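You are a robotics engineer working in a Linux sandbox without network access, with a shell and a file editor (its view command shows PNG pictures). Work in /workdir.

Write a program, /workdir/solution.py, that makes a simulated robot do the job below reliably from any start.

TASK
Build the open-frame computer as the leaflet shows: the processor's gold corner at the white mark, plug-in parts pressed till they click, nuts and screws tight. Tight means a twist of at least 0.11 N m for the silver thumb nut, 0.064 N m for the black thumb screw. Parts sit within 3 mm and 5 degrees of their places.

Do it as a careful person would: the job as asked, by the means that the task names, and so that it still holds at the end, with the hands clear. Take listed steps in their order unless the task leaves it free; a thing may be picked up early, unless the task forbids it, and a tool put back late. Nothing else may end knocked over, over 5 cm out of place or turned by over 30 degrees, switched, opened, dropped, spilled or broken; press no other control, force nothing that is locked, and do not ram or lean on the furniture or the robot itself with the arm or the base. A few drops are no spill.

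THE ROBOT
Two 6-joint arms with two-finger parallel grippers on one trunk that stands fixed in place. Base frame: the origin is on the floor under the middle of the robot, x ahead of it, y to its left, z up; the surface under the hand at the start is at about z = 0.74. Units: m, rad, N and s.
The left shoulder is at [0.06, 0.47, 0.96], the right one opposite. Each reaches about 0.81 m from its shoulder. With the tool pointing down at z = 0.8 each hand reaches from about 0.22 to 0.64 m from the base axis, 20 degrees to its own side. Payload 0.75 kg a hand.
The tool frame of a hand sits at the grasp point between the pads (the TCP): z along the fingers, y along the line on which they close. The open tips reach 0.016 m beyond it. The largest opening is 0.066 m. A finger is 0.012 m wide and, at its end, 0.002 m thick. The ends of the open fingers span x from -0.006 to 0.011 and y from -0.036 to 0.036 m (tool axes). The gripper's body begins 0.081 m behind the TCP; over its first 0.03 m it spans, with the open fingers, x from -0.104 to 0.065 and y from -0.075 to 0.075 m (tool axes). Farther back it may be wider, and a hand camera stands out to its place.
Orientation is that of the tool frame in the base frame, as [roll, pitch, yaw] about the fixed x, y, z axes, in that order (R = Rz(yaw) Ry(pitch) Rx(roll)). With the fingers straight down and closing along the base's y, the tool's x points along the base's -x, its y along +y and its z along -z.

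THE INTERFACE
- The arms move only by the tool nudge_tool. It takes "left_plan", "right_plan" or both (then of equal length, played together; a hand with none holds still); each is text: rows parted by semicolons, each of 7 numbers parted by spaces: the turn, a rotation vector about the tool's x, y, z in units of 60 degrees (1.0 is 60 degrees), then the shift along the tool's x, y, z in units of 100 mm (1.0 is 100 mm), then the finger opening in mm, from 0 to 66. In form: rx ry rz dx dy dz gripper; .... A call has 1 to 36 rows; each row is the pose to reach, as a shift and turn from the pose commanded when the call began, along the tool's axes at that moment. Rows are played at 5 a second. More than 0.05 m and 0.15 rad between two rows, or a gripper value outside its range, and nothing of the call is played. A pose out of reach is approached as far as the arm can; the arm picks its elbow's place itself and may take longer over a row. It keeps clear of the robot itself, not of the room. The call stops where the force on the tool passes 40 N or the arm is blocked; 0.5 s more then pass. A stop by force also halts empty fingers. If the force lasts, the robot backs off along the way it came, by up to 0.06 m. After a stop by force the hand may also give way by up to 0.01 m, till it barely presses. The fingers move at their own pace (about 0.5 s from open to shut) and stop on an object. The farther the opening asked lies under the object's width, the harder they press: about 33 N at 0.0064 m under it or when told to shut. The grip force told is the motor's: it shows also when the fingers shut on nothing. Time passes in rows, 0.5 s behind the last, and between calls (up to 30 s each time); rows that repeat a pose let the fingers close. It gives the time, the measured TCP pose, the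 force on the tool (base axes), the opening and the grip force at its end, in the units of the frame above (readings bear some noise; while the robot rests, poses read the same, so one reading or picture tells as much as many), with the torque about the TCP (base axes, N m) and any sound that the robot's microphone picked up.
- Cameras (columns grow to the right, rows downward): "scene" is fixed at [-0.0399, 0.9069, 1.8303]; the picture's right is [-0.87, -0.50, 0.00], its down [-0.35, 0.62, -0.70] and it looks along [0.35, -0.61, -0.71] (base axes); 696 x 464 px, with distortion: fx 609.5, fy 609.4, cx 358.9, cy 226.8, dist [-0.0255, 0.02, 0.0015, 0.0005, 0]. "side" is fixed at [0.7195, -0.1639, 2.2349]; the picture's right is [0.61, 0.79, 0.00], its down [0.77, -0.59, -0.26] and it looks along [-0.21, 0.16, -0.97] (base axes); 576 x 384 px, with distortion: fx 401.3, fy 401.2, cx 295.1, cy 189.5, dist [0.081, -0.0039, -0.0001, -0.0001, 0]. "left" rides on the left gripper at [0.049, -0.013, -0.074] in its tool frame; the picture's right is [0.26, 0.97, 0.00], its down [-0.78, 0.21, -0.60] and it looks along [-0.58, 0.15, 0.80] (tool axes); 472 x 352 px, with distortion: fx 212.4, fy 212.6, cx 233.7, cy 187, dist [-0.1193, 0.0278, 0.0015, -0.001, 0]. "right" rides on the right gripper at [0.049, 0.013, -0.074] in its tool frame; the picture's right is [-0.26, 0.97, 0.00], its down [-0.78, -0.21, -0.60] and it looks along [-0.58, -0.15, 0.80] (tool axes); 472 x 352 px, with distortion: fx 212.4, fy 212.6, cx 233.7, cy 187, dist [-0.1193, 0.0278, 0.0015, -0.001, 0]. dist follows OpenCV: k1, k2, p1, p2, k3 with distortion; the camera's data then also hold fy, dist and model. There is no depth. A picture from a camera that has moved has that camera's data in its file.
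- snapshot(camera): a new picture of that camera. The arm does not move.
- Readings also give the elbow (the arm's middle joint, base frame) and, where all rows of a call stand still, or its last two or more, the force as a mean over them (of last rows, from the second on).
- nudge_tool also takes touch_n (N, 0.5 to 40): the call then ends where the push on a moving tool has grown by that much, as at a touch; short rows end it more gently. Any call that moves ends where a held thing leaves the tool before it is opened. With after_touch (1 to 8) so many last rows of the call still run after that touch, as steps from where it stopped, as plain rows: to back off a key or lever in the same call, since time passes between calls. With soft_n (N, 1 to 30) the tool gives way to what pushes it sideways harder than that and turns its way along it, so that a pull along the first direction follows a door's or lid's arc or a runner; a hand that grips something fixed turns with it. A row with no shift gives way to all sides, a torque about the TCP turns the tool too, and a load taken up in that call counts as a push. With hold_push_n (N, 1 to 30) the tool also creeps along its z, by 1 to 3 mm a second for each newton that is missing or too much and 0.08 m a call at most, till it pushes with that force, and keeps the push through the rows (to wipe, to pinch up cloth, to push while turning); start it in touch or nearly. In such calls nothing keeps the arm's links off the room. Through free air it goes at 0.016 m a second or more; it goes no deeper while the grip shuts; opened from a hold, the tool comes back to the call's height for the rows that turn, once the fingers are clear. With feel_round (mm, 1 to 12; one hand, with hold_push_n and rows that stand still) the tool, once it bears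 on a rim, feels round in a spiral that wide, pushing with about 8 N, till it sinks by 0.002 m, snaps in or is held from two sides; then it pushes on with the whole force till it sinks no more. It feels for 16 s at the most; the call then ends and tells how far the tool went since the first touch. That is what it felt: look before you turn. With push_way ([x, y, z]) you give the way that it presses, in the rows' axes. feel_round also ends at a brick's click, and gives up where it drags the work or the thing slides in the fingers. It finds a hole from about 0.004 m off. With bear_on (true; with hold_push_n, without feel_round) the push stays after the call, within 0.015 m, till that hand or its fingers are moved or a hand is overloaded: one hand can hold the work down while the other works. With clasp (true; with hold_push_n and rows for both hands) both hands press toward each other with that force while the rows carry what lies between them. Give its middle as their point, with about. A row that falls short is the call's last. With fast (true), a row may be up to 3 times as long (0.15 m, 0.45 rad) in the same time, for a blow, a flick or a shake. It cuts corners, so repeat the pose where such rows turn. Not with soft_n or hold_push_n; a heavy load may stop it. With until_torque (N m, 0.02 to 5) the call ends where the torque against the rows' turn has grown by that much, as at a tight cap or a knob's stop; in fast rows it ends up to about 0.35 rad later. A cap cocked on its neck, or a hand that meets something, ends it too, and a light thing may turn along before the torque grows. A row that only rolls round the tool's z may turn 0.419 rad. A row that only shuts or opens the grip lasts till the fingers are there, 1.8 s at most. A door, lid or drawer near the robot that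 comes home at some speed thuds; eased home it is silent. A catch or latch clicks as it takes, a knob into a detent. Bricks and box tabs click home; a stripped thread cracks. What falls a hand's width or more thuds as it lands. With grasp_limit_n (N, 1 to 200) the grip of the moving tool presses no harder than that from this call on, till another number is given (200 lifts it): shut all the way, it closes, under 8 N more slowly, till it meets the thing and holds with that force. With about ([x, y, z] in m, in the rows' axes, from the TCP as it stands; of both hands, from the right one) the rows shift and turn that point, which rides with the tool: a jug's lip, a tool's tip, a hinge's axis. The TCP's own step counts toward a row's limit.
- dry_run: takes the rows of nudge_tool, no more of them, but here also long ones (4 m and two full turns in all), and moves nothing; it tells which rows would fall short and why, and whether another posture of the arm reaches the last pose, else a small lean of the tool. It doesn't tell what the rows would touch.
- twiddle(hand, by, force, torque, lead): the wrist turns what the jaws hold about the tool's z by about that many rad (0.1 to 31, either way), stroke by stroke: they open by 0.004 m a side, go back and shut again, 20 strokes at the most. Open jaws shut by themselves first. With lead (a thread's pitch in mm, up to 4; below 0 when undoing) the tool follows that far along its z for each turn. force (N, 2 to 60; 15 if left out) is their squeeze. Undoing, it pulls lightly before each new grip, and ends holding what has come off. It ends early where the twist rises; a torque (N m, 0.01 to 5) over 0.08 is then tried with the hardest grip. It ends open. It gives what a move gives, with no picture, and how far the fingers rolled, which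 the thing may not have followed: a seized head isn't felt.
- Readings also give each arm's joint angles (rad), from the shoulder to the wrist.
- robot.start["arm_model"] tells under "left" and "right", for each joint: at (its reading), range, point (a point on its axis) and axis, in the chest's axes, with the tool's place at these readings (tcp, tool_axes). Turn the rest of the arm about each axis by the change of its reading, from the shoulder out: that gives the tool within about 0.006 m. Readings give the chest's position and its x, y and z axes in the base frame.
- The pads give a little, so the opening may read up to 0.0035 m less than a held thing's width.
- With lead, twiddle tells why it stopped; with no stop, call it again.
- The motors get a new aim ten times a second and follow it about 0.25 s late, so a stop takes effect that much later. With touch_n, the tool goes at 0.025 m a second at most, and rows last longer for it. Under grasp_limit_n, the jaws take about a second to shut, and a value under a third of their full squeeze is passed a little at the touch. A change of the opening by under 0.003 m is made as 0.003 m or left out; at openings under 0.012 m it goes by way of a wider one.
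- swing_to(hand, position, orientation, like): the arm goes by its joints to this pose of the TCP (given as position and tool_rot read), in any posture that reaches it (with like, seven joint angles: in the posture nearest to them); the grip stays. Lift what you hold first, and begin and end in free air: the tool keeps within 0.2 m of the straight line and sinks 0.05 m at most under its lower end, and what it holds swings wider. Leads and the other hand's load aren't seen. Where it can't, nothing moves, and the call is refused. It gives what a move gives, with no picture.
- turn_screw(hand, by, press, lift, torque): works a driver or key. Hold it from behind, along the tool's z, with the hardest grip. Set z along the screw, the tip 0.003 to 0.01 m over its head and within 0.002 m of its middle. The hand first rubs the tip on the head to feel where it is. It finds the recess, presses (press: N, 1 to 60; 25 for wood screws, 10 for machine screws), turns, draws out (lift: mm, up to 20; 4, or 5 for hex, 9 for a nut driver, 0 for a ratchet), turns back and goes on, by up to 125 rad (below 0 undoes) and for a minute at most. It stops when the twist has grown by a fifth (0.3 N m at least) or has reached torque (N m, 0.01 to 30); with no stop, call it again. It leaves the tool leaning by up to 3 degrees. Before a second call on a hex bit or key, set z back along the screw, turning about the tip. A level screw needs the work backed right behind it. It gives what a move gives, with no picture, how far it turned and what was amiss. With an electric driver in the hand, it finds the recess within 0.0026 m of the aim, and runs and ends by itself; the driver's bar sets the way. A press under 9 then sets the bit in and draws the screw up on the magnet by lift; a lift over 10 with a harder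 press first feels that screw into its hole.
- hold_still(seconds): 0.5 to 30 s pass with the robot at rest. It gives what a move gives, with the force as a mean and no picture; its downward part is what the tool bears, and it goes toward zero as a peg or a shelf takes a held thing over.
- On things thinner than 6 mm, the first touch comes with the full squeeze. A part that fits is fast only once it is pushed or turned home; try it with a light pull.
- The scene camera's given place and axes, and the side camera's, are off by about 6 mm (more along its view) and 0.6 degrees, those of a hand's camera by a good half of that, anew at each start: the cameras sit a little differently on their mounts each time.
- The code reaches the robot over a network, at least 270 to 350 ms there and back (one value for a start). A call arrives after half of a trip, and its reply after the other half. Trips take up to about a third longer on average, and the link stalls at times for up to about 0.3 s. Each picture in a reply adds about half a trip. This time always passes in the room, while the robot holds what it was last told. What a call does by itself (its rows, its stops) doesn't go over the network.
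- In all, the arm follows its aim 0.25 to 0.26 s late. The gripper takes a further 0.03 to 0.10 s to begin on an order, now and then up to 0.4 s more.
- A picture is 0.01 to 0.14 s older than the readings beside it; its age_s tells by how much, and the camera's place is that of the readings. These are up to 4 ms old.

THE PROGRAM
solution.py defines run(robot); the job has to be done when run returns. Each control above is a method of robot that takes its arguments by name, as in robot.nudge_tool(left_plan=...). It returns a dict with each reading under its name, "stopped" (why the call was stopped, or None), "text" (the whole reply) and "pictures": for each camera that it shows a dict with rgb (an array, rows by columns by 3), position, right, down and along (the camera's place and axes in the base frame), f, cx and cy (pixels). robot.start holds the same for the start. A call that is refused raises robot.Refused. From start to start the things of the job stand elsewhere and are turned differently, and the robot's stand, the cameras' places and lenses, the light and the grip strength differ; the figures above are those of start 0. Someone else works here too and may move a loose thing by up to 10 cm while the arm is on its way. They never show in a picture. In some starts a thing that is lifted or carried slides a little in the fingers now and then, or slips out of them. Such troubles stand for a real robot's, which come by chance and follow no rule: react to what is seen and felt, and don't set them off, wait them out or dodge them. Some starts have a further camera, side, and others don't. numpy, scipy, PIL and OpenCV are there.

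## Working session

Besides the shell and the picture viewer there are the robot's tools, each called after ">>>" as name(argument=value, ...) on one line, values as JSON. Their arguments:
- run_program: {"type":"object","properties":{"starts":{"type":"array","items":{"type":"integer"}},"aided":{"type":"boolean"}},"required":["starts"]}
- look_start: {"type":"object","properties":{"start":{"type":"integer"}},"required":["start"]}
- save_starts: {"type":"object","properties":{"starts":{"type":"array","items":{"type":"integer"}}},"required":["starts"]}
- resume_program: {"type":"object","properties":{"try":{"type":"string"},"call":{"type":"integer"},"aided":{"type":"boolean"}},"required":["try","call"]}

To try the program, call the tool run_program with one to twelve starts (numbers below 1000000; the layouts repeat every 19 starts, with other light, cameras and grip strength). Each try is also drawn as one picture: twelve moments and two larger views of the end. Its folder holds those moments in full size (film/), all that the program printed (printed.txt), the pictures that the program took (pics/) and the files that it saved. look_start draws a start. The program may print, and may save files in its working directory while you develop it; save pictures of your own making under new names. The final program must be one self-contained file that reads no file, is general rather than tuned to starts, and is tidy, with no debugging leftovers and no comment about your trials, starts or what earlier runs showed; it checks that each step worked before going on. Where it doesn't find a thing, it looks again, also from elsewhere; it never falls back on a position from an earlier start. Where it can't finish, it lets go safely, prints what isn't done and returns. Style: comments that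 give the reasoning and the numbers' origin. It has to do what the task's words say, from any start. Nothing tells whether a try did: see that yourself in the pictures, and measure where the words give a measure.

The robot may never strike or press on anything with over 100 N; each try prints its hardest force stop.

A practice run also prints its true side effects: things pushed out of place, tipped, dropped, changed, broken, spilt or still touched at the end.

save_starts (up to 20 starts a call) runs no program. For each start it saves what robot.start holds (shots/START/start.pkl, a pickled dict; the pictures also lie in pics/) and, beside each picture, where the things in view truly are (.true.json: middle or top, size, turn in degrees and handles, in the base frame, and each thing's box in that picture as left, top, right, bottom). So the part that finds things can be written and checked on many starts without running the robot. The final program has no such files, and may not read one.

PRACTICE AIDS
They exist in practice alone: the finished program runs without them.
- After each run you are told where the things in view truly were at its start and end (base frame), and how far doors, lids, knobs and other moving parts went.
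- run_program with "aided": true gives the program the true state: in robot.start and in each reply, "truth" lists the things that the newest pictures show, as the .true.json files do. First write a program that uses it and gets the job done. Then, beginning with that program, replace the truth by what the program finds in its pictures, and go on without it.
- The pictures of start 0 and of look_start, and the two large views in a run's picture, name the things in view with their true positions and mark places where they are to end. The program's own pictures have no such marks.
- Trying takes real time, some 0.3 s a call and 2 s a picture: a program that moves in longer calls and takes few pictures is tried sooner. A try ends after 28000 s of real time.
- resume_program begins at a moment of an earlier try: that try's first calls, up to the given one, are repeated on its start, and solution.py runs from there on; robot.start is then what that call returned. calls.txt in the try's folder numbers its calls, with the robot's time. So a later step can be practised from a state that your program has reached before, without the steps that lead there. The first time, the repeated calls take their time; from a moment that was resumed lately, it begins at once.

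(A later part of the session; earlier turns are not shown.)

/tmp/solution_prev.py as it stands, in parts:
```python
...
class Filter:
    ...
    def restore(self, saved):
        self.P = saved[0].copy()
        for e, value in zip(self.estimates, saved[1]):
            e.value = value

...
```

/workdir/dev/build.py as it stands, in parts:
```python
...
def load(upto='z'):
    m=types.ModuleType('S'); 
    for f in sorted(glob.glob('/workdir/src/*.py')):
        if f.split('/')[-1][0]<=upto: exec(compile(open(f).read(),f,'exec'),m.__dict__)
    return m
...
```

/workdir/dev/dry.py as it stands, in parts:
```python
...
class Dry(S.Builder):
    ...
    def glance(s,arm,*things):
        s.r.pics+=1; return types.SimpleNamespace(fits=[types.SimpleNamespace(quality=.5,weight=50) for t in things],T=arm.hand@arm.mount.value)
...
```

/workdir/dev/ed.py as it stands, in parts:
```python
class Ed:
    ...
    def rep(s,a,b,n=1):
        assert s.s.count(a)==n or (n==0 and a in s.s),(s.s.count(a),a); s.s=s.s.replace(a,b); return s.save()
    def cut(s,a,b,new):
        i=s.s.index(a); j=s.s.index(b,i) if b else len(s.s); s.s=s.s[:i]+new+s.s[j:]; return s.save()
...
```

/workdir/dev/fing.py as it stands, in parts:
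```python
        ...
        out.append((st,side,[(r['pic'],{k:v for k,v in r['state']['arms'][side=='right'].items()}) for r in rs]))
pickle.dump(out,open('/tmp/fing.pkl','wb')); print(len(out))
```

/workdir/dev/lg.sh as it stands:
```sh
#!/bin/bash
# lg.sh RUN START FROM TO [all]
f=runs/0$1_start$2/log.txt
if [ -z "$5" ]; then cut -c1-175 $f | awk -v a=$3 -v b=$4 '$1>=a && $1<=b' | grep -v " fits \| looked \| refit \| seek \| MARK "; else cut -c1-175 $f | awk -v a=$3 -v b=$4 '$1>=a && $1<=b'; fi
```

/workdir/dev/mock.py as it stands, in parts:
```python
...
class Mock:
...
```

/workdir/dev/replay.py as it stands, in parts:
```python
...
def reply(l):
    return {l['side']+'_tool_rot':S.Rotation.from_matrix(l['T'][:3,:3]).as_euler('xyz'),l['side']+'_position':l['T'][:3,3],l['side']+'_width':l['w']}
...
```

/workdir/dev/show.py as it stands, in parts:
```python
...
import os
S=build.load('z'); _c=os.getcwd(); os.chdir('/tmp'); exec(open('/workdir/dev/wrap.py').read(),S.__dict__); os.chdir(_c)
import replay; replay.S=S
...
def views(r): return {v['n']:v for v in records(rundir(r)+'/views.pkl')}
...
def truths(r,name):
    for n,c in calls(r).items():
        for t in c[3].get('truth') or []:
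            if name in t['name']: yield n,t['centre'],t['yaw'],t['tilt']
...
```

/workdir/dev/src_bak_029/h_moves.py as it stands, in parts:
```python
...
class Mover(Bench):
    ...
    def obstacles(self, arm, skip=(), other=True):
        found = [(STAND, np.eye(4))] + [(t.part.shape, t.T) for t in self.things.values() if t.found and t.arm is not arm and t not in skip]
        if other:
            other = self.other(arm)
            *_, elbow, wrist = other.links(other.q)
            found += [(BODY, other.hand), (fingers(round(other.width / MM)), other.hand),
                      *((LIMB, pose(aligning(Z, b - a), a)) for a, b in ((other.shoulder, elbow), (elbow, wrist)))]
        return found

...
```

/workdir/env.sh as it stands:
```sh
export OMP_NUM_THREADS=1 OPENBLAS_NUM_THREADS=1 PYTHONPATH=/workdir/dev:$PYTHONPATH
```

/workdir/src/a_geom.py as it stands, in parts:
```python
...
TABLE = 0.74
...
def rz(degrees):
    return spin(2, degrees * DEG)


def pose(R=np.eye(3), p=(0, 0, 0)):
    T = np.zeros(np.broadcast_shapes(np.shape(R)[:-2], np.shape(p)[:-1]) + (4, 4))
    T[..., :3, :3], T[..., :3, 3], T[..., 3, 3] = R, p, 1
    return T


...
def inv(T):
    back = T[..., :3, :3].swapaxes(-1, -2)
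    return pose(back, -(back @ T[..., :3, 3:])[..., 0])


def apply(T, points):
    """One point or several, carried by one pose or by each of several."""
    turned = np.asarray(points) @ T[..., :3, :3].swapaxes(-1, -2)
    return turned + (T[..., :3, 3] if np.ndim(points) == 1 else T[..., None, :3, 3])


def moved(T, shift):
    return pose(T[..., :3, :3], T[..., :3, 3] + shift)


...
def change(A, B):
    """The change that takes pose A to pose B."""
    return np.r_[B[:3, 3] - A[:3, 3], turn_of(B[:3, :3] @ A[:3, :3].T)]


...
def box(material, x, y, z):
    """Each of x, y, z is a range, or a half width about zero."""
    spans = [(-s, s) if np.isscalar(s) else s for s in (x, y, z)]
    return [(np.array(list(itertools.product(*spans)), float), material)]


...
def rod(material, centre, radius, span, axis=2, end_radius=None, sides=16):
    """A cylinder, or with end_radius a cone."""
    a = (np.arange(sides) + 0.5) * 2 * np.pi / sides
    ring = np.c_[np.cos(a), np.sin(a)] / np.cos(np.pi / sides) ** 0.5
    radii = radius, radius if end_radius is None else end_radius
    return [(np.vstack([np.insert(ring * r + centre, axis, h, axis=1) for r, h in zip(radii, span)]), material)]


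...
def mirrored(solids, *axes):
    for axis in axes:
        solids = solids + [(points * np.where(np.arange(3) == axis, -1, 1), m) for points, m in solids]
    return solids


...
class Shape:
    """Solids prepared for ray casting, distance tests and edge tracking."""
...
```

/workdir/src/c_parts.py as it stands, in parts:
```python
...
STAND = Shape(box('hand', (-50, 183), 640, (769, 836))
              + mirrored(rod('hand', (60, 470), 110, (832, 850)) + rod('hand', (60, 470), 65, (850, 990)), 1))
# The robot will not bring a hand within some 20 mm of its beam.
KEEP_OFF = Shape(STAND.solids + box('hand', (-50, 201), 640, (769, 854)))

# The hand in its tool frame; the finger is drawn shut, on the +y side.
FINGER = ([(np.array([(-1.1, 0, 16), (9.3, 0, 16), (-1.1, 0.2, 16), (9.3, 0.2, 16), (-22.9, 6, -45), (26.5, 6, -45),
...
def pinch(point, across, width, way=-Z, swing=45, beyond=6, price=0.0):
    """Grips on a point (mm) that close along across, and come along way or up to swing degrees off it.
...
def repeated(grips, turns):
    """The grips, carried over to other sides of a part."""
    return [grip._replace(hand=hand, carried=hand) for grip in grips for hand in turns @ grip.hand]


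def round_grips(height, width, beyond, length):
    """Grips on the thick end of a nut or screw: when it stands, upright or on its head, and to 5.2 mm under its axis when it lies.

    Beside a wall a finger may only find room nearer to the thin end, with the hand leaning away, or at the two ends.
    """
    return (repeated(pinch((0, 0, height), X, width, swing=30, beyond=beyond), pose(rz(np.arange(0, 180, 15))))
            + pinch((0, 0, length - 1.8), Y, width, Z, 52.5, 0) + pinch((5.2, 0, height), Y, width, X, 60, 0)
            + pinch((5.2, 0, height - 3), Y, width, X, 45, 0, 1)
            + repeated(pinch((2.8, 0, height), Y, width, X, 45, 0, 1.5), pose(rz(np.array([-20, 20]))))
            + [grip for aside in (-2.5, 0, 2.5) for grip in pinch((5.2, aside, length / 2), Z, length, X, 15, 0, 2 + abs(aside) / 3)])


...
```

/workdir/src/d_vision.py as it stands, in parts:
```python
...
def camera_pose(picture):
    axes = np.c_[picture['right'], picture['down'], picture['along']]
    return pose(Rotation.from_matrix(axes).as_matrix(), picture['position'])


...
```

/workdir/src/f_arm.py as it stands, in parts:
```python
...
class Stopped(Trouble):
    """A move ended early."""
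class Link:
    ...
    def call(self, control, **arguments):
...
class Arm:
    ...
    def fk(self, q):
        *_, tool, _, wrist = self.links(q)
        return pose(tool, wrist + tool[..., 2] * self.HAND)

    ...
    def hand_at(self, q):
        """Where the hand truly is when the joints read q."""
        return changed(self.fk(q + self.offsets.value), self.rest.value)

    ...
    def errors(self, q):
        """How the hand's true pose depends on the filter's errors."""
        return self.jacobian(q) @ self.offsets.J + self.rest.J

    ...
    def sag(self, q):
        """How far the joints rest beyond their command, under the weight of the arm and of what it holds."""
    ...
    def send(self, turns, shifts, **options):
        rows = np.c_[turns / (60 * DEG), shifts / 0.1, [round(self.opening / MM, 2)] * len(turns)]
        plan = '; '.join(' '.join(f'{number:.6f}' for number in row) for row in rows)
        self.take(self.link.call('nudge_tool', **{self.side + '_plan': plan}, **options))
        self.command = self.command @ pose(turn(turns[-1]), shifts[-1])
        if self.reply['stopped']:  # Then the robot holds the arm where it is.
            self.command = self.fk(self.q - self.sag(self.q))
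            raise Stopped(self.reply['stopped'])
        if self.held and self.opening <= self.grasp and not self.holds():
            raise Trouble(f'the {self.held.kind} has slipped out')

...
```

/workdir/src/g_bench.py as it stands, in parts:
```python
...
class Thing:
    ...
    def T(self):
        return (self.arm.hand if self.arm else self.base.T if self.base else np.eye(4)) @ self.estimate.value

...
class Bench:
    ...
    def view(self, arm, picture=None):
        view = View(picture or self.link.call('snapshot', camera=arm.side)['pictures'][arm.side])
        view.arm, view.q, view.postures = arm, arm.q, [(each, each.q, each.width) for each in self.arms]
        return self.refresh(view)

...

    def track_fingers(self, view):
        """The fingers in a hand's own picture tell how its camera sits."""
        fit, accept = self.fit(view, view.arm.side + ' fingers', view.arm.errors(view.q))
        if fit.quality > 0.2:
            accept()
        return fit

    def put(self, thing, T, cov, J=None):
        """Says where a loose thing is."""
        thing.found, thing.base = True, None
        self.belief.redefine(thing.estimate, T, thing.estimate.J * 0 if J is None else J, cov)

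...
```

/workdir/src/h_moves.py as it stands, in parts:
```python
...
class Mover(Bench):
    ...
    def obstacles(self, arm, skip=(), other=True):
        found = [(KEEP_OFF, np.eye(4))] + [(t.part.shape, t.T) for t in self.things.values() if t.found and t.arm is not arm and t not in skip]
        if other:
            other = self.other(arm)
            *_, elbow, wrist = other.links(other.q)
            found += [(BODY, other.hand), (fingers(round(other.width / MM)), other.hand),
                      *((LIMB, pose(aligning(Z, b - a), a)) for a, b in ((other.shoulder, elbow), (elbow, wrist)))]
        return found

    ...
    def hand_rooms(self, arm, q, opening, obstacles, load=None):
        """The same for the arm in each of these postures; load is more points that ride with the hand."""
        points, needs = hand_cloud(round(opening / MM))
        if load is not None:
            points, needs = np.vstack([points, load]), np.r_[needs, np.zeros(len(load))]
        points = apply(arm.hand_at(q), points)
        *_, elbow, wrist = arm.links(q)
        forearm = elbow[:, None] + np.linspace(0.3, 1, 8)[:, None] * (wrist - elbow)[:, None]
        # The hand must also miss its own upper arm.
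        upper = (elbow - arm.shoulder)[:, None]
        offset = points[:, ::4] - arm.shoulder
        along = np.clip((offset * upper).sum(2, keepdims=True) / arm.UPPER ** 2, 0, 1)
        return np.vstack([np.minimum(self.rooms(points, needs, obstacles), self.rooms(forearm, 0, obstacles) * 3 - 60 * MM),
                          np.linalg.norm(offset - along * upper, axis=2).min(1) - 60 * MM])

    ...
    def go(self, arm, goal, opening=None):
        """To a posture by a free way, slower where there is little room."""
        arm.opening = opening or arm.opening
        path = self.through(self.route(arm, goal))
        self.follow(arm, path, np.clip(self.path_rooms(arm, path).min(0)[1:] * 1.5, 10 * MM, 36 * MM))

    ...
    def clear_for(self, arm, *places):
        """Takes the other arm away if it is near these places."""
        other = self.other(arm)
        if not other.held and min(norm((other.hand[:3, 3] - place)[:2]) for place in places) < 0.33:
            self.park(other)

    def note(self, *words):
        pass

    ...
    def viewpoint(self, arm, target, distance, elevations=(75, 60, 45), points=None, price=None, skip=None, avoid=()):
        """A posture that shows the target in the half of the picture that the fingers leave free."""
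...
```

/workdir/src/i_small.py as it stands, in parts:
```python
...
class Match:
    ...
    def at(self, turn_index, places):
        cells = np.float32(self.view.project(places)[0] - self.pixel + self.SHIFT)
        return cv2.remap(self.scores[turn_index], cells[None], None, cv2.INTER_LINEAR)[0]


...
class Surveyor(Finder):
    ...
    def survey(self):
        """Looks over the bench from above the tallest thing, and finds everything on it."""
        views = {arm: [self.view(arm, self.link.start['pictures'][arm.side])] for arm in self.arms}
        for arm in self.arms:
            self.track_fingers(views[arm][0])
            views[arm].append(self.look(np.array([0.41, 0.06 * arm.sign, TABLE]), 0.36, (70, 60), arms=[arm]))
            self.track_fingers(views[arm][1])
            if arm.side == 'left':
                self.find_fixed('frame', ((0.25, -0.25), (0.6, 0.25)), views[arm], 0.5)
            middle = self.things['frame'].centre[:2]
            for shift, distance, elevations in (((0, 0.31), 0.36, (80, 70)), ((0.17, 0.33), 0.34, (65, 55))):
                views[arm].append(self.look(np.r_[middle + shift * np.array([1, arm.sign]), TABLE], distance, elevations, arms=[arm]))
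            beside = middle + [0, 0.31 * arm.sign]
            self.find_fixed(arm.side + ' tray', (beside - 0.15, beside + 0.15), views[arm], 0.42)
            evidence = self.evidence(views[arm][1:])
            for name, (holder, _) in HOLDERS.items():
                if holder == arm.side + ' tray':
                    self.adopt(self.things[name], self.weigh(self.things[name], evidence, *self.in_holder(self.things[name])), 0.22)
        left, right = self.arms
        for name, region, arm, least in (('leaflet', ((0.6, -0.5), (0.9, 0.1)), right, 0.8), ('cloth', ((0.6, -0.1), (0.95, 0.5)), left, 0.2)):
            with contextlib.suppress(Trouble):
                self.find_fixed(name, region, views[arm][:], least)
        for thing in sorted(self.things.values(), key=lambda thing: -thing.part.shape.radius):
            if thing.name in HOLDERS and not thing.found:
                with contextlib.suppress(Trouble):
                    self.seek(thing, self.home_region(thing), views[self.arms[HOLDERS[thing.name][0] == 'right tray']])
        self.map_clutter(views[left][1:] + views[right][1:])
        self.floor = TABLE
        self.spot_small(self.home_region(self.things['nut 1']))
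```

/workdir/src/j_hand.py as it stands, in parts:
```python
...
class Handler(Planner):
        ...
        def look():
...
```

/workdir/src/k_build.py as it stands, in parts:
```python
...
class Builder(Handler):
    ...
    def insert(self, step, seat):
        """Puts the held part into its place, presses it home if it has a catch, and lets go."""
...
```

View /tmp/a.png

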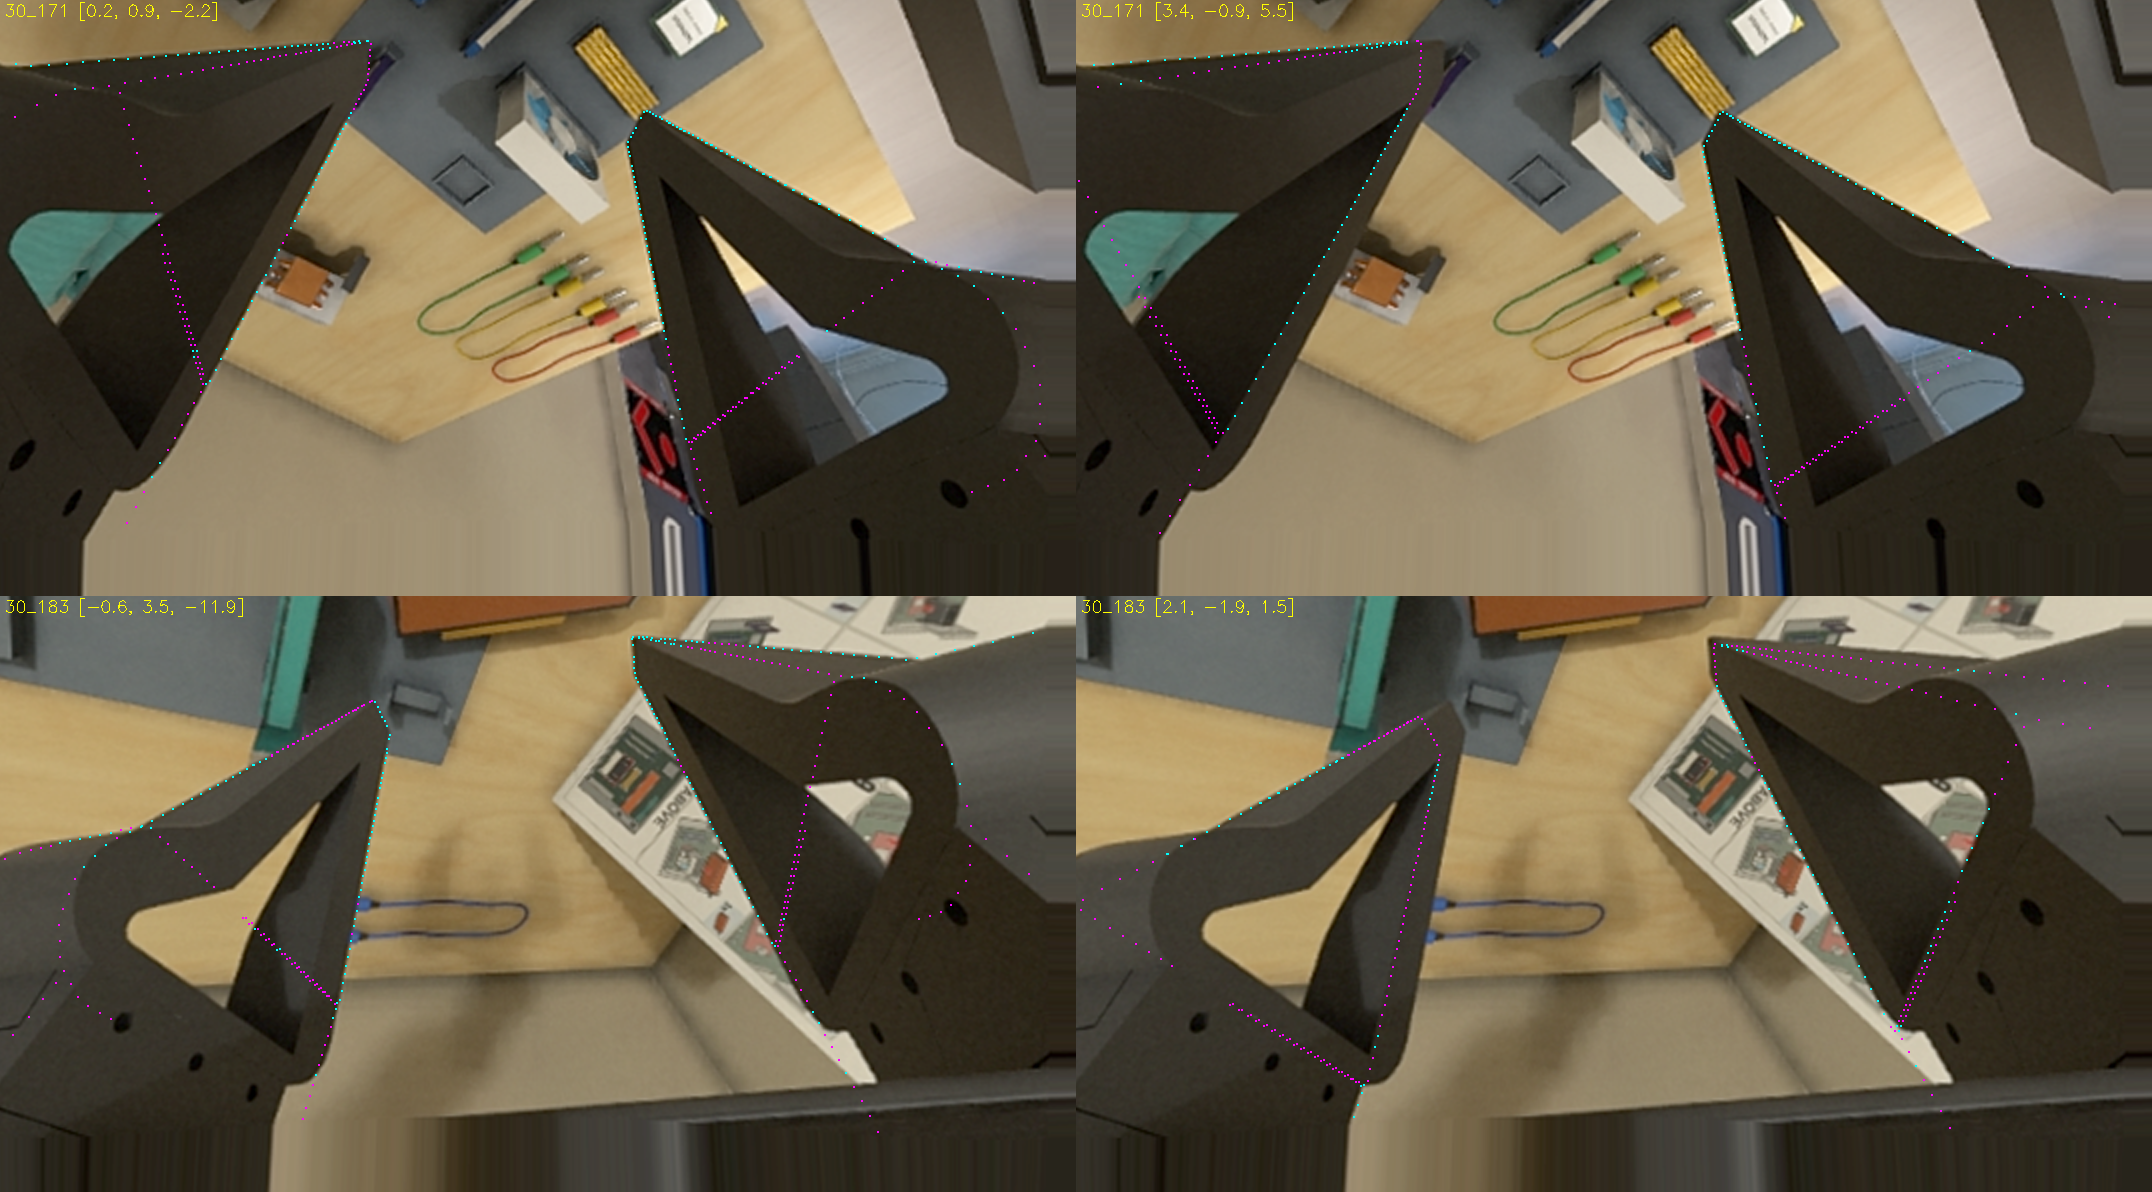

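```bash
cd /workdir; . ./env.sh; sed -n '/^class View/,/def rays/p' src/d_vision.py | head -40; cat > dev/fing2.py <<'E'
import sys,glob; sys.path.insert(0,'/workdir/dev')
from show import *
np.set_printoptions(precision=1,suppress=True,linewidth=170)
D=pickle.load(open('/tmp/fing.pkl','rb'))[int(sys.argv[1])::2]; A=[]
for st,side,rs in D:
    B=S.Builder(Mock(0)); arm=B.arms[side=='right']; o=[]
    pic,a=rs[0]; arm.q=a['q']; arm.width=a['width']; m0=arm.mount.value=S.inv(arm.fk(arm.q))@S.camera_pose(pic)
    rgb=np.maximum(rs[0][0]['rgb'],rs[1][0]['rgb']); rgb=np.maximum(rgb,np.percentile(rgb.max(2),20)).astype(np.uint8)
    pic={**pic,'rgb':rgb}
    saved=B.belief.saved(); res=[]
    for dz in (0,-7,7,-14,14):
        B.belief.restore(saved); arm.mount.value=S.moved(m0,m0[:3,2]*dz*S.MM)
        f=B.track_fingers(B.view(arm,pic)); res.append((f.quality,m0[:3,:3].T@S.change(m0,arm.mount.value)[:3]*1e3))
    b=max(res,key=lambda r:r[0]); rival=max([r[0] for r in res if np.abs(r[1]-b[1]).max()>2]+[0]); A.append(np.r_[b[1],b[0],b[0]-rival])
    if b[0]-rival<.06 or f'{st}{side[0]}' in '183r 181l 171l 138l 137l 124r 143r 161l 152l 122l 96l'.split(): print(st,side,'best %.2f rival %.2f'%(b[0],rival),b[1],['%.2f'%r[0] for r in res])
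A=np.array(A); print(len(A),'mean',A.mean(0).round(2).tolist(),'sd',A.std(0).round(2).tolist(),'max',np.abs(A).max(0),'min',A[:,-2:].min(0).round(2).tolist())
E
cd dev; (timeout 550 python3 fing2.py 0 >/tmp/o1 & timeout 550 python3 fing2.py 1 > /tmp/o2; wait); cat /tmp/o1 /tmp/o2
```

```text
class View:
    """A picture without its lens distortion. T is the camera's pose, scene the (shape, pose) pairs in it."""

    def __init__(self, picture):
        height, width = picture['rgb'].shape[:2]
        self.f = picture['f']
        # Barrel distortion squeezes the rim, so the straightened picture needs a border.
        border = 48 if picture['dist'][0] < -0.05 else 0
        self.size = np.array([width, height]) + 2 * border
        self.middle = np.array([picture['cx'], picture['cy']]) + border
        raw = np.array([[self.f, 0, picture['cx']], [0, picture['fy'], picture['cy']], [0, 0, 1]])
        flat = np.array([[self.f, 0, self.middle[0]], [0, self.f, self.middle[1]], [0, 0, 1]])
        u, v = cv2.initUndistortRectifyMap(raw, np.array(picture['dist'], float), None, flat,
                                           tuple(map(int, self.size)), cv2.CV_32FC1)
        self.rgb = cv2.remap(picture['rgb'], u, v, cv2.INTER_CUBIC, borderMode=cv2.BORDER_REPLICATE)
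        self.valid = (u > 2) & (v > 2) & (u < width - 3) & (v < height - 3)
        self.image = opponent(self.rgb)
        self.T, self.scene = camera_pose(picture), {}

    def project(self, points):
        """Pixels and depths of points given in the base frame."""
        p = (points - self.T[:3, 3]) @ self.T[:3, :3]
        return p[..., :2] / np.maximum(p[..., 2:], 1e-3) * self.f + self.middle, p[..., 2]

    def rays(self, pixels):
181 left best 0.34 rival 0.22 [-3.7  1.2  8.2] ['0.34', '0.22', '0.34', '0.20', '0.34']
171 left best 0.44 rival 0.00 [ 0.2  0.8 -2.2] ['0.43', '0.43', '0.44', '0.43', '0.44']
161 left best 0.41 rival 0.26 [-3.1  0.9  3. ] ['0.41', '0.41', '0.41', '0.26', '0.41']
152 left best 0.41 rival 0.00 [ 1.5 -0.2 -4.2] ['0.41', '0.41', '0.41', '0.41', '0.41']
138 left best 0.42 rival 0.24 [-4.2  0.8  3.6] ['0.42', '0.42', '0.42', '0.24', '0.42']
137 left best 0.40 rival 0.27 [ 1.4  0.7 -4.2] ['0.40', '0.40', '0.40', '0.40', '0.27']
122 left best 0.39 rival 0.00 [ 0.4  0.9 -1. ] ['0.39', '0.39', '0.39', '0.39', '0.39']
96 left best 0.44 rival 0.16 [-3.4  2.2  5.1] ['0.43', '0.43', '0.44', '0.16', '0.44']
65 mean [0.17, 0.03, 0.5, 0.43, 0.25] sd [2.2, 1.64, 4.2, 0.04, 0.11] max [5.1 3.9 8.4 0.5 0.5] min [0.34, 0.12]
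183 right best 0.43 rival 0.30 [ -0.7   3.6 -12.3] ['0.43', '0.43', '0.30', '0.43', '0.30']
143 right best 0.45 rival 0.35 [ 1.   1.4 -3.2] ['0.45', '0.45', '0.45', '0.44', '0.35']
124 right best 0.51 rival 0.30 [-2.4  0.3 13.8] ['0.30', '0.27', '0.51', '0.25', '0.51']
65 mean [-0.22, 0.45, -0.1, 0.44, 0.27] sd [1.84, 1.68, 4.08, 0.07, 0.16] max [ 4.5  4.6 13.8  0.6  0.6] min [0.27, 0.09]
```

```bash
cd /workdir; . ./env.sh; cp -r src dev/src_bak_030; cat > /tmp/e.py <<'E'
import sys; sys.path.insert(0,'/workdir/dev')
from ed import Ed
e=Ed('g_bench.py')
e.cut('    def track_fingers','    def put(self','''    def calibrate(self, arm):
        """The open fingers in a hand's own pictures tell how its camera sits, which may be 15 mm off along its view.

        Only their outline is to count: the brighter of two pictures gives a light ground, and their dark hollows are filled in.
        """
        picture = self.link.call('snapshot', camera=arm.side)['pictures'][arm.side]
        rgb = np.maximum(picture['rgb'], self.link.start['pictures'][arm.side]['rgb'])
        view = self.view(arm, {**picture, 'rgb': np.maximum(rgb, np.uint8(np.percentile(rgb.max(2), 20)))})
        before, results = self.belief.saved(), []
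        for ahead in (0, -7, 7, -14, 14):
            arm.mount.value = arm.mount.value @ at(0, 0, ahead)
            fit, accept = self.fit(view, arm.side + ' fingers', arm.errors(view.q))
            if fit.quality > 0.15:
                accept()
            results.append((fit.quality, self.belief.saved()))
            self.belief.restore(before)
        self.note('calibrate', [quality for quality, _ in results])
        self.belief.restore(max(results, key=lambda result: round(result[0], 2))[1])

''')
e=Ed('i_small.py')
e.rep('''            self.track_fingers(views[arm][0])
            views[arm].append(self.look(np.array([0.41, 0.06 * arm.sign, TABLE]), 0.36, (70, 60), arms=[arm]))
            self.track_fingers(views[arm][1])
''','''            middle = np.array([0.41, 0.06 * arm.sign, TABLE])
            self.clear_for(arm, middle)
            self.go(arm, self.viewpoint(arm, middle, 0.36, (70, 60)))
            self.calibrate(arm)
            views[arm].append(self.glance(arm))
''')
e=Ed('f_arm.py')
e.rep('''        if self.reply['stopped']:  # Then the robot holds the arm where it is.
            self.command = self.fk(self.q - self.sag(self.q))
            raise Stopped(self.reply['stopped'])
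''','''        stopped = self.reply['stopped'] or self.reply.get(self.side + ' hand out of reach, approached as far as the arm can')
        if stopped:  # Then the robot holds the arm where it is.
            self.command = self.fk(self.q - self.sag(self.q))
            raise Stopped(stopped)
''')
e=Ed('c_parts.py')
e.cut('# The robot will not bring','# The hand in its tool frame','''# What the robot itself keeps a hand out of, going by its readings. It is mapped with dry runs; 8 mm are added for a wobble.
KEEP_OFF = Shape(box('hand', (-50, 184), 640, (769, 836))
                 + mirrored(rod('hand', (60, 470), 116, (832, 915), end_radius=90) + rod('hand', (60, 470), 90, (915, 1000)), 1))

''')
e.rep('''    return (repeated(pinch((0, 0, height), X, width, swing=30, beyond=beyond), pose(rz(np.arange(0, 180, 15))))
''','''    return (repeated(pinch((0, 0, height), X, width, swing=30, beyond=beyond), pose(rz(np.arange(0, 180, 15))))
            + repeated(pinch((0, 0, length - 5.5), X, width, swing=30, beyond=0, price=1), pose(rz(np.arange(0, 180, 30))))
''')
e=Ed('h_moves.py')
e.rep("found = [(KEEP_OFF, np.eye(4))] + [","found = [(STAND, np.eye(4))] + [")
e.rep('''        points = apply(arm.hand_at(q), points)
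''','''        hands = arm.hand_at(q)
        points = apply(hands, points)
        nearest = np.argmin(points[..., 0].min(1))
        obstacles = [*obstacles, (KEEP_OFF, hands[nearest] @ inv(arm.fk(q[nearest])))]
''')
E
python3 /tmp/e.py; cat dev/ed.py | head -20; grep -n "rods\|def rod" -A5 src/a_geom.py | head -20; grep -n "KEEP_OFF\|track_fingers" src/*.py dev/*.py | cut -c1-120
```

```text
class Ed:
    def __init__(s,p): s.p=p if '/' in p else '/workdir/src/'+p; s.s=open(s.p).read()
    def rep(s,a,b,n=1):
        assert s.s.count(a)==n or (n==0 and a in s.s),(s.s.count(a),a); s.s=s.s.replace(a,b); return s.save()
    def cut(s,a,b,new):
        i=s.s.index(a); j=s.s.index(b,i) if b else len(s.s); s.s=s.s[:i]+new+s.s[j:]; return s.save()
    def save(s): open(s.p,'w').write(s.s); return s
143:def rod(material, centre, radius, span, axis=2, end_radius=None, sides=16):
144-    """A cylinder, or with end_radius a cone."""
145-    a = (np.arange(sides) + 0.5) * 2 * np.pi / sides
146-    ring = np.c_[np.cos(a), np.sin(a)] / np.cos(np.pi / sides) ** 0.5
147-    radii = radius, radius if end_radius is None else end_radius
148-    return [(np.vstack([np.insert(ring * r + centre, axis, h, axis=1) for r, h in zip(radii, span)]), material)]
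src/c_parts.py:116:KEEP_OFF = Shape(box('hand', (-50, 184), 640, (769, 836))
src/h_moves.py:70:        obstacles = [*obstacles, (KEEP_OFF, hands[nearest] @ inv(arm.fk(q[nearest])))]
dev/fing2.py:13:        f=B.track_fingers(B.view(arm,pic)); res.append((f.quality,m0[:3,:3].T@S.change(m0,arm.mount.valu
dev/fing3.py:20:        B.track_fingers(vs[first]); m=m0[:3,:3].T@S.change(m0,arm.mount.value)[:3]*1e3
dev/x10.py:13:        if B.hand_rooms(arm, q[:1], 0.054, [(KEEP_OFF, np.eye(4))])[2:].min() < 0.015: continue
```

```bash
cd /workdir; dev/lg.sh 30 180 700 830 | cut -c1-150 | grep -v "settle\|confirm" | head -40; echo; dev/lg.sh 30 178 620 740 | cut -c1-150 | grep -v "settle\|confirm" | head -30
```

```text
702 1680 press 6 [-0.7 -0.6 2.8] [-1 -2.8 11.9]
703 1682   * nudge_tool None heard: snap
703 1682 press 9.5 [-2.4 -0.5 1.8] [-0.3 0.8 18.7]
706 1688 TOOK cooler 530 real 3.07e+03 cpu 244
706 1688 STEP fan
706 1688 LEG fan left 0.567 True [0.003 -0.252 -0.968] [0.003 -0.257 -0.966] [0.32 -0.01 0.827] [0 0.002 1] True 
713 1702 shut 24.2 25
715 1704 lifted 24.2 [0.7 0.5 1.7 -0.4 -0.3 -0]
717 1711   * nudge_tool stopped in row 4 (left hand): the held thing left the tool; the commanded pose is now the measured one stopped in row 4 (left 
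717 1711 TROUBLE fan stopped in row 4 (left hand): the held thing left the tool; the commanded pose is now the measured one
723 1720 again -0.07/-0.91
731 1742 LEG fan left 8.84 False [0.041 0.494 -0.869] [0.242 0.831 -0.5] [0.659 0.522 0.786] [0 -1 0] True 
743 1774 shut 0 3
743 1774 TROUBLE fan the fingers do not hold the part
751 1786 again 0.75/2.35 0.20/-0.09
751 1786 LEG fan left 7.77 False [-0.371 -0.068 -0.926] [0.495 0.711 -0.5] [0.496 0.311 0.746] [0 0 1] True 
759 1808 blocked [-1.3 -1.3 -3.3] [-0.8 3.3 11.4]
761 1812 shut 0 3
761 1812 TROUBLE fan the fingers do not hold the part
769 1824 again 0.77/2.37 0.06/-0.20
769 1824 LEG fan left 8.04 False [0.051 0.492 -0.869] [0.596 0.628 -0.5] [0.642 0.427 0.786] [0 -1 0] True 
776 1845 blocked [0.1 3.2 -2.6] [-1.7 -4.5 10.9]
777 1846 TROUBLE fan something is in the way of the hand
785 1857 again 0.75/2.37 0.09/-0.61
785 1857 LEG fan left 7.91 False [-0.372 -0.063 -0.926] [0.414 0.761 -0.5] [0.453 0.525 0.74] [0 0 1] True 
793 1880 blocked [-0.6 -1.8 -3] [-3.1 2.9 11.9]
795 1883 shut 0 3
795 1883 TROUBLE fan the fingers do not hold the part
803 1897 again 0.73/2.24 0.16/0.33
803 1897 LEG fan left 8.16 False [0.185 -0.492 -0.851] [0.161 0.851 -0.5] [0.411 0.492 0.786] [0 1 0] True 
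814 1925 shut 0 3
814 1925 TROUBLE fan the fingers do not hold the part
822 1938 again 0.74/2.48 0.26/0.49
822 1938 LEG fan left 8.68 False [0.183 -0.487 -0.854] [0.161 0.851 -0.5] [0.411 0.492 0.786] [0 1 0] True 
829 1958 blocked [1.9 -2.5 -2.5] [-9 3.6 9.5]
830 1959 TROUBLE fan something is in the way of the hand

627 1675 shut 24.2 25
628 1677   * nudge_tool stopped in row 5 (left hand): the held thing left the tool; the commanded pose is now the measured one stopped in row 5 (left 
628 1677 TROUBLE fan stopped in row 5 (left hand): the held thing left the tool; the commanded pose is now the measured one
634 1686 again 0.05/0.04 0.45/0.65
634 1686 LEG fan left 1.21 True [-0.001 -0.545 -0.839] [0.007 -0.499 -0.866] [0.317 -0.013 0.827] [0.002 0.001 1] True 
636 1693 TROUBLE fan the fan is not where it was
642 1702 again 0.22/0.61 0.18/0.43
650 1723 LEG fan left 7.95 False [-0.381 -0.019 -0.925] [0.248 0.83 -0.5] [0.524 0.306 0.791] [0 -1 0] True 
652 1733 TROUBLE fan the fan is not where it was
658 1741 again 0.12/0.10 0.11/-0.96
666 1766 LEG fan left 8.02 False [-0.378 -0.028 -0.925] [0.152 0.853 -0.5] [0.437 0.473 0.786] [0 -1 0] True 
675 1792 blocked [-1 1.9 -2.8] [4.2 -2.2 10]
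677 1795 shut 0 3
677 1795 TROUBLE fan the fingers do not hold the part
685 1808 again 0.68/2.28
685 1808 LEG fan left 8.78 False [0.077 0.509 -0.857] [0.209 0.84 -0.5] [0.451 0.542 0.832] [0 0 -1] True 
692 1831 blocked [0.5 1.9 -2.3] [-2.3 -5.2 13.4]
694 1834 shut 0 3
694 1834 TROUBLE fan the fingers do not hold the part
702 1845 again 0.73/2.34
702 1845 LEG fan left 7.99 False [0.075 0.506 -0.859] [0.07 -0.863 -0.5] [0.479 0.306 0.837] [0 0 -1] True 
711 1867 blocked [-1.2 2.2 -3.2] [0 -2.8 11.5]
713 1870 shut 0 3
713 1870 TROUBLE fan the fingers do not hold the part
721 1882 again 0.74/2.39
721 1882 LEG fan left 8.37 False [0.147 -0.491 -0.859] [0.293 0.815 -0.5] [0.408 0.512 0.74] [0 0 1] True 
729 1907 blocked [-1.7 -0.5 -3.1] [-7.7 2.9 9.8]
731 1910 shut 0 3
731 1910 TROUBLE fan the fingers do not hold the part
735 1916 FAILED fan Trouble('the fan could not be fitted')
```

```bash
cd /workdir; . ./env.sh; for s in 173 181; do awk '/STEP fan/,/TOOK fan/' runs/030_start$s/log.txt | grep "LEG\|shut\|blocked\|TROUBLE\|lifted" | cut -c1-140; done; cd dev; python3 - <<'E'
from show import *
for r,a in (('30_173',500),('30_180',730),('30_178',660)):
    T=[t for t in truths(r,'cooler fan')]; print(r,T[0],[t for t in T if t[0]>a][0])
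E
timeout 200 python3 show.py 30_180:729,735,741,758+30_178:674,691,710,728 fan 75
```

```text
467 1261 LEG fan left 2.22 True [-0.06 -0.819 -0.571] [0.006 -0.608 -0.794] [0.331 -0.109 0.872] [0.001 -1 0.001] True 
474 1280 shut 24.1 25
476 1282 lifted 24.1 [-2.2 -0.5 0.6 0.4 -0.5 -0.2]
520 1372 LEG fan left 0.667 True [0.295 -0.175 -0.939] [0.002 -0.258 -0.966] [0.318 -0.011 0.827] [0.001 0 1] True 
529 1388 shut 25.4 25
531 1390 lifted 25.4 [4.6 -2.4 1.3 1.2 2.4 -0.4]
590 1544 TROUBLE fan the fan does not go in
597 1562 LEG fan left 0.45 True [-0 -0.115 -0.993] [0.003 -0.121 -0.993] [0.32 -0.01 0.826] [0.001 -0.001 1] True 
30_173 (1, [0.593, 0.296, 0.786], -94.0, 0) (501, [0.319, -0.063, 0.844], -14.0, 90)
30_180 (1, [0.42, 0.377, 0.792], -91.0, 0) (731, [0.379, 0.381, 0.767], -82.0, 98)
30_178 (1, [0.404, 0.373, 0.792], -86.0, 0) (661, [0.347, 0.345, 0.765], -86.0, 98)
```

View /tmp/a.png

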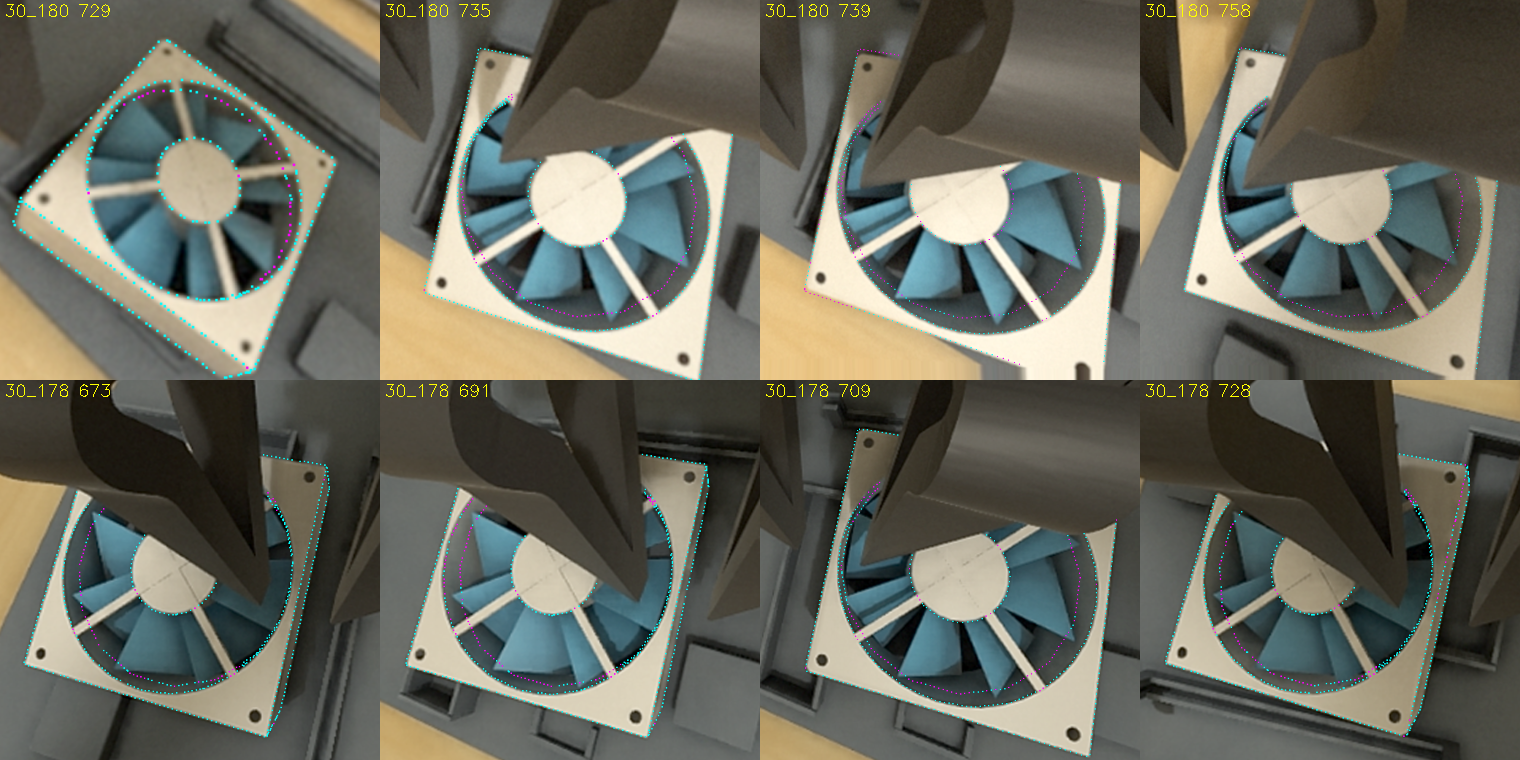

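```bash
cd /workdir; for f in runs/02[0-9]*/log.txt runs/030*/log.txt; do grep -H "TROUBLE.*\(left the tool\|slipped out\)" $f | sed 's/runs.0//; s/_start/ /; s/.log.txt:/ /; s/TROUBLE//; s/stopped in //; s/: the held.*//' ; done | cut -c1-70 | awk '{printf "%s | ", $0} END {print ""}'; for r in 023 024 025 026 027 028 029 030; do echo -n "$r: $(ls -d runs/${r}_* | wc -l) runs, $(cat runs/${r}_*/log.txt | grep -c ' lifted ') lifts; "; done
```

```text
22 103 106 263  processor the processor has slipped out | 22 111 31 101  processor row 5 (left hand) | 22 113 107 276  processor the processor has slipped out | 23 122 43 123  processor row 4 (left hand) | 23 122 112 252  processor row 2 (left hand) | 23 123 33 102  processor row 4 (left hand) | 28 133 1062 2802  screw 2 row 4 (right hand) | 28 137 819 2040  graphics card row 4 (right hand) | 28 146 703 1712  graphics card row 10 (right hand) | 28 150 363 1060  heat shield row 5 (left hand) | 30 176 973 2428  graphics card the graphics card has slipped out | 30 176 994 2471  graphics card the graphics card has slipped out | 30 176 1014 2513  graphics card the graphics card has slipped out | 30 176 1028 2543  graphics card the graphics card has slipped out | 30 176 1046 2588  graphics card row 12 (right hand) | 30 178 628 1677  fan row 5 (left hand) | 30 178 791 2040  graphics card row 12 (right hand) | 30 180 717 1711  fan row 4 (left hand) | 30 180 905 2145  graphics card row 21 (right hand) | 30 184 516 1329  cooler row 5 (left hand) | 30 188 42 134  processor row 5 (left hand) | 
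023: 12 runs, 31 lifts; 024: 1 runs, 0 lifts; 025: 1 runs, 0 lifts; 026: 1 runs, 0 lifts; 027: 1 runs, 0 lifts; 028: 12 runs, 176 lifts; 029: 6 runs, 11 lifts; 030: 12 runs, 202 lifts; cat: 'runs/024_*/log.txt': No such file or directory
```

```bash
cd /workdir; . ./env.sh; awk '/STEP screw 2/,/TOOK screw 2/' runs/030_start184/log.txt | grep -v " fits \| looked \| refit \| seek \| MARK \|settle\|marks\|as other\| off " | cut -c1-130 | head -62
```

```text
950 2405 STEP screw 2
958 2424 inspect screw 2 0.533 0.493 [258.1 -307.2 753.2] [0.809 -0.588 0]
960 2429 inspect screw 2 0.516 0.423 [257.4 -307.2 753.2] [0.809 -0.588 0]
962 2435 inspect screw 2 0.497 0.433 [258.1 -307.9 753.2] [0.809 -0.588 0]
964 2441 inspect screw 2 0.466 0.427 [256.7 -308.6 753.1] [0.669 -0.743 0]
966 2449 inspect screw 2 0.459 0.408 [257.4 -308.6 753.1] [0.809 -0.588 0]
966 2449 LEG screw 2 right 1.96 True [-0.387 0.322 -0.864] [-0.002 0.866 -0.5] [0.51 -0.129 0.862] [0 -0.002 1] True 
969 2462 confirm screw 2 0.592
975 2474 shut 12.4 14
977 2475 lifted 12.4 [0.1 0 1.3 -0 0.1 0]
981 2488 over [0.4 -4.4 37.7] [-4.1 -0.4 -0.1] [0.6 0.5 0] 12.4
986 2495 hover [-0.2 -0.9 15.9] [-0.271 0.168 -0.171] [1.5 1.2 -1.1] 12.4
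987 2499 down [0.7 -0.8 11.9] [0.078 0.07 0.141] [2.1 -1 5.8] 12.4
988 2504 ring [0.5 -0.8 11.8] [0.059 0.036 -0.378] [0.5 -0.1 4.8] 12.4
989 2509 ring [0.5 -0.8 11.7] [0.064 0.091 -0.389] [1.2 0.6 5.5] 12.4
990 2514 ring [0.6 -0.8 11.5] [0.171 0.026 -0.504] [-5.5 -1.2 5.3] 12.4
991 2518 ring [0.6 -0.8 11.4] [-0.017 -0.148 -0.457] [-2.9 -1.2 4.9] 12.4
993 2518 seen [0.6 -2 12.4] [-1.4 -0.1 -0.5] [-2.9 -1.2 4.9] 12.4
997 2525 hover [-0.4 -0.8 15.6] [-0.492 0.191 0.304] [1.3 0.3 -3.3] 12.4
998 2528 down [0.9 0.7 16.9] [0.392 -0.319 0.113] [1.5 -0.9 5.2] 12.4
999 2533 ring [-0.5 -2.6 14.4] [-0.574 0.043 -0.325] [-0.6 -0.2 1.1] 12.4
1000 2538 ring [0.4 -1.4 12.6] [-0.388 0.179 -0.307] [3.7 0 2.6] 12.4
1001 2543 ring [0.1 -1.8 12.5] [-0.227 0.05 -0.361] [0.9 0.3 2.8] 12.4
1002 2548 ring [0.4 -1.5 12.5] [-0.41 -0.119 -0.198] [-3.3 -2.9 4.7] 12.4
1004 2548 seen [0.3 -1.6 15.3] [-1.3 -0.2 -0.2] [-3.3 -2.9 4.7] 12.4
1008 2554 hover [0.4 -0.6 17.9] [-0.076 -0.248 0.119] [2.6 -0.9 -2] 12.4
1009 2558 down [1.1 -0 16] [0.444 -0.234 0.066] [-1.8 -1.5 7.3] 12.6
1010 2563 ring [0.8 -0.2 15.9] [-0.061 0.074 -0.3] [-2.2 -0.8 2] 12.6
1011 2568 ring [0.5 -0.5 15.9] [-0.297 -0.041 -0.09] [3.3 -0.5 2.6] 12.6
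1012 2573 ring [0.6 -0.8 15.6] [-0.062 0.008 -0.179] [0.4 -0.4 2.8] 12.6
1013 2578 ring [0.2 -1.2 15.6] [-0.196 -0.161 -0.261] [-2.9 -1.3 1.3] 12.6
1015 2578 seen [0.2 -0.4 15.7] [-4 -0.3 -0.3] [-2.9 -1.3 1.3] 12.6
1016 2581 TROUBLE screw 2 the screw does not go in
1020 2585 swing 0.08@4 0.03@1 0.02@-18 0.04@-23 0.04@-5 0.04@-25
1022 2589 LEG screw 2 right 0.851 True [-0.023 0.944 -0.328] [-0.004 0.961 -0.277] [0.511 -0.127 0.862] [0 -0.002 1] True 
1027 2600 over [-1.2 1.9 39.5] [-5.8 -0.4 0.4] [-7.6 -1.9 1.1] 12.6
1034 2612 hover [-0.5 1.5 17.1] [-2 -0.1 0.5] [3.7 2.1 -0.8] 12.6
1037 2618 down [1.2 -0.1 16.5] [0.649 -0.18 0.024] [0.8 0.1 7.9] 12.6
1038 2623 ring [0.6 -4.8 14.1] [-0.023 0.251 -0.46] [-3.1 -2.2 5.7] 12.6
1039 2628 ring [2.2 -6.2 8.8] [-0.546 0.367 -0.933] [-4.2 -2.4 2.7] 12.6
1040 2633 ring [0.5 -3.1 4] [-0.297 0.432 -0.641] [-1.4 -4.2 4] 12.6
1041 2638 ring [1.4 -2.9 3.8] [-0.077 0.163 -0.76] [-6.2 -5.9 6.3] 12.6
1043 2638 seen [1.5 -3.1 5.4] [1.7 0 -0.7] [-6.2 -5.9 6.3] 12.6
1050 2650 hover [-0.3 1.1 16.8] [0.408 -0.104 -0.043] [-1.6 -0.6 -1.6] 12.6
1051 2653 down [-1 -0.7 6.3] [-0.702 0.229 0.051] [-2.6 -0.3 2.4] 12.6
1052 2658 ring [0.6 0.5 6.1] [-0.099 -0.237 -0.014] [0.3 -0.9 3.5] 12.6
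1054 2658 seen [0.4 0.3 6] [-0.582 -0.24 0.018] [0.3 -0.9 3.5] 12.6
1055 2661 slid [0.4 0.2 5.7] [-0.102 0.093 -0.275] [3.5 1.1 3.7] 12.6
1057 2661 home? [0.4 -0.2 5.6] [-0.256 0.035 -0.294] [3.5 1.1 3.7] 12.6
1062 2668 let go [1.7 -1.2 2.6] [3.3 0.7 0]
1062 2668    truth black thumb screw 2.67e+03 [0.515 -0.121 0.872] 167 93 [0.863 0.881]
1062 2668    truth black thumb screw 2.67e+03 [0.453 -0.129 0.868] -55 0 [0.856 0.879]
1071 2689 twist right [-0.002 -0.003 -1] [-0.112 0.814 -0.118] [0.7 0.9 0.8 -0.1 1.5 -0.9]
1076 2708 rolled 5.79 13 23 [0.04 0.05 0.14] [-0.3 -0.3 8.2]
1087 2726 TROUBLE screw 2 the screw is not on its thread
1100 2759 again 0.41/0.35 0.43/0.49 0.40/0.55
1113 2787 twist right [-0.005 -0.002 -1] [-1.1 -1 0.1] [0.7 0.9 0.8 -0.1 1.5 1]
1126 2808 TROUBLE screw 2 the screw is not on its thread
1138 2839 again 0.04/-2.02 0.02/-2.20 0.05/-1.97
1149 2879 inspect screw 2 0.403 0.394 [496 -235.1 753.3] [0.5 -0.866 0]
1151 2884 inspect screw 2 0.412 0.4 [496.7 -235.8 753.3] [-0.809 -0.588 0]
1153 2888 inspect screw 2 0.403 0.382 [496 -235.8 753.3] [-0.809 -0.588 0]
```

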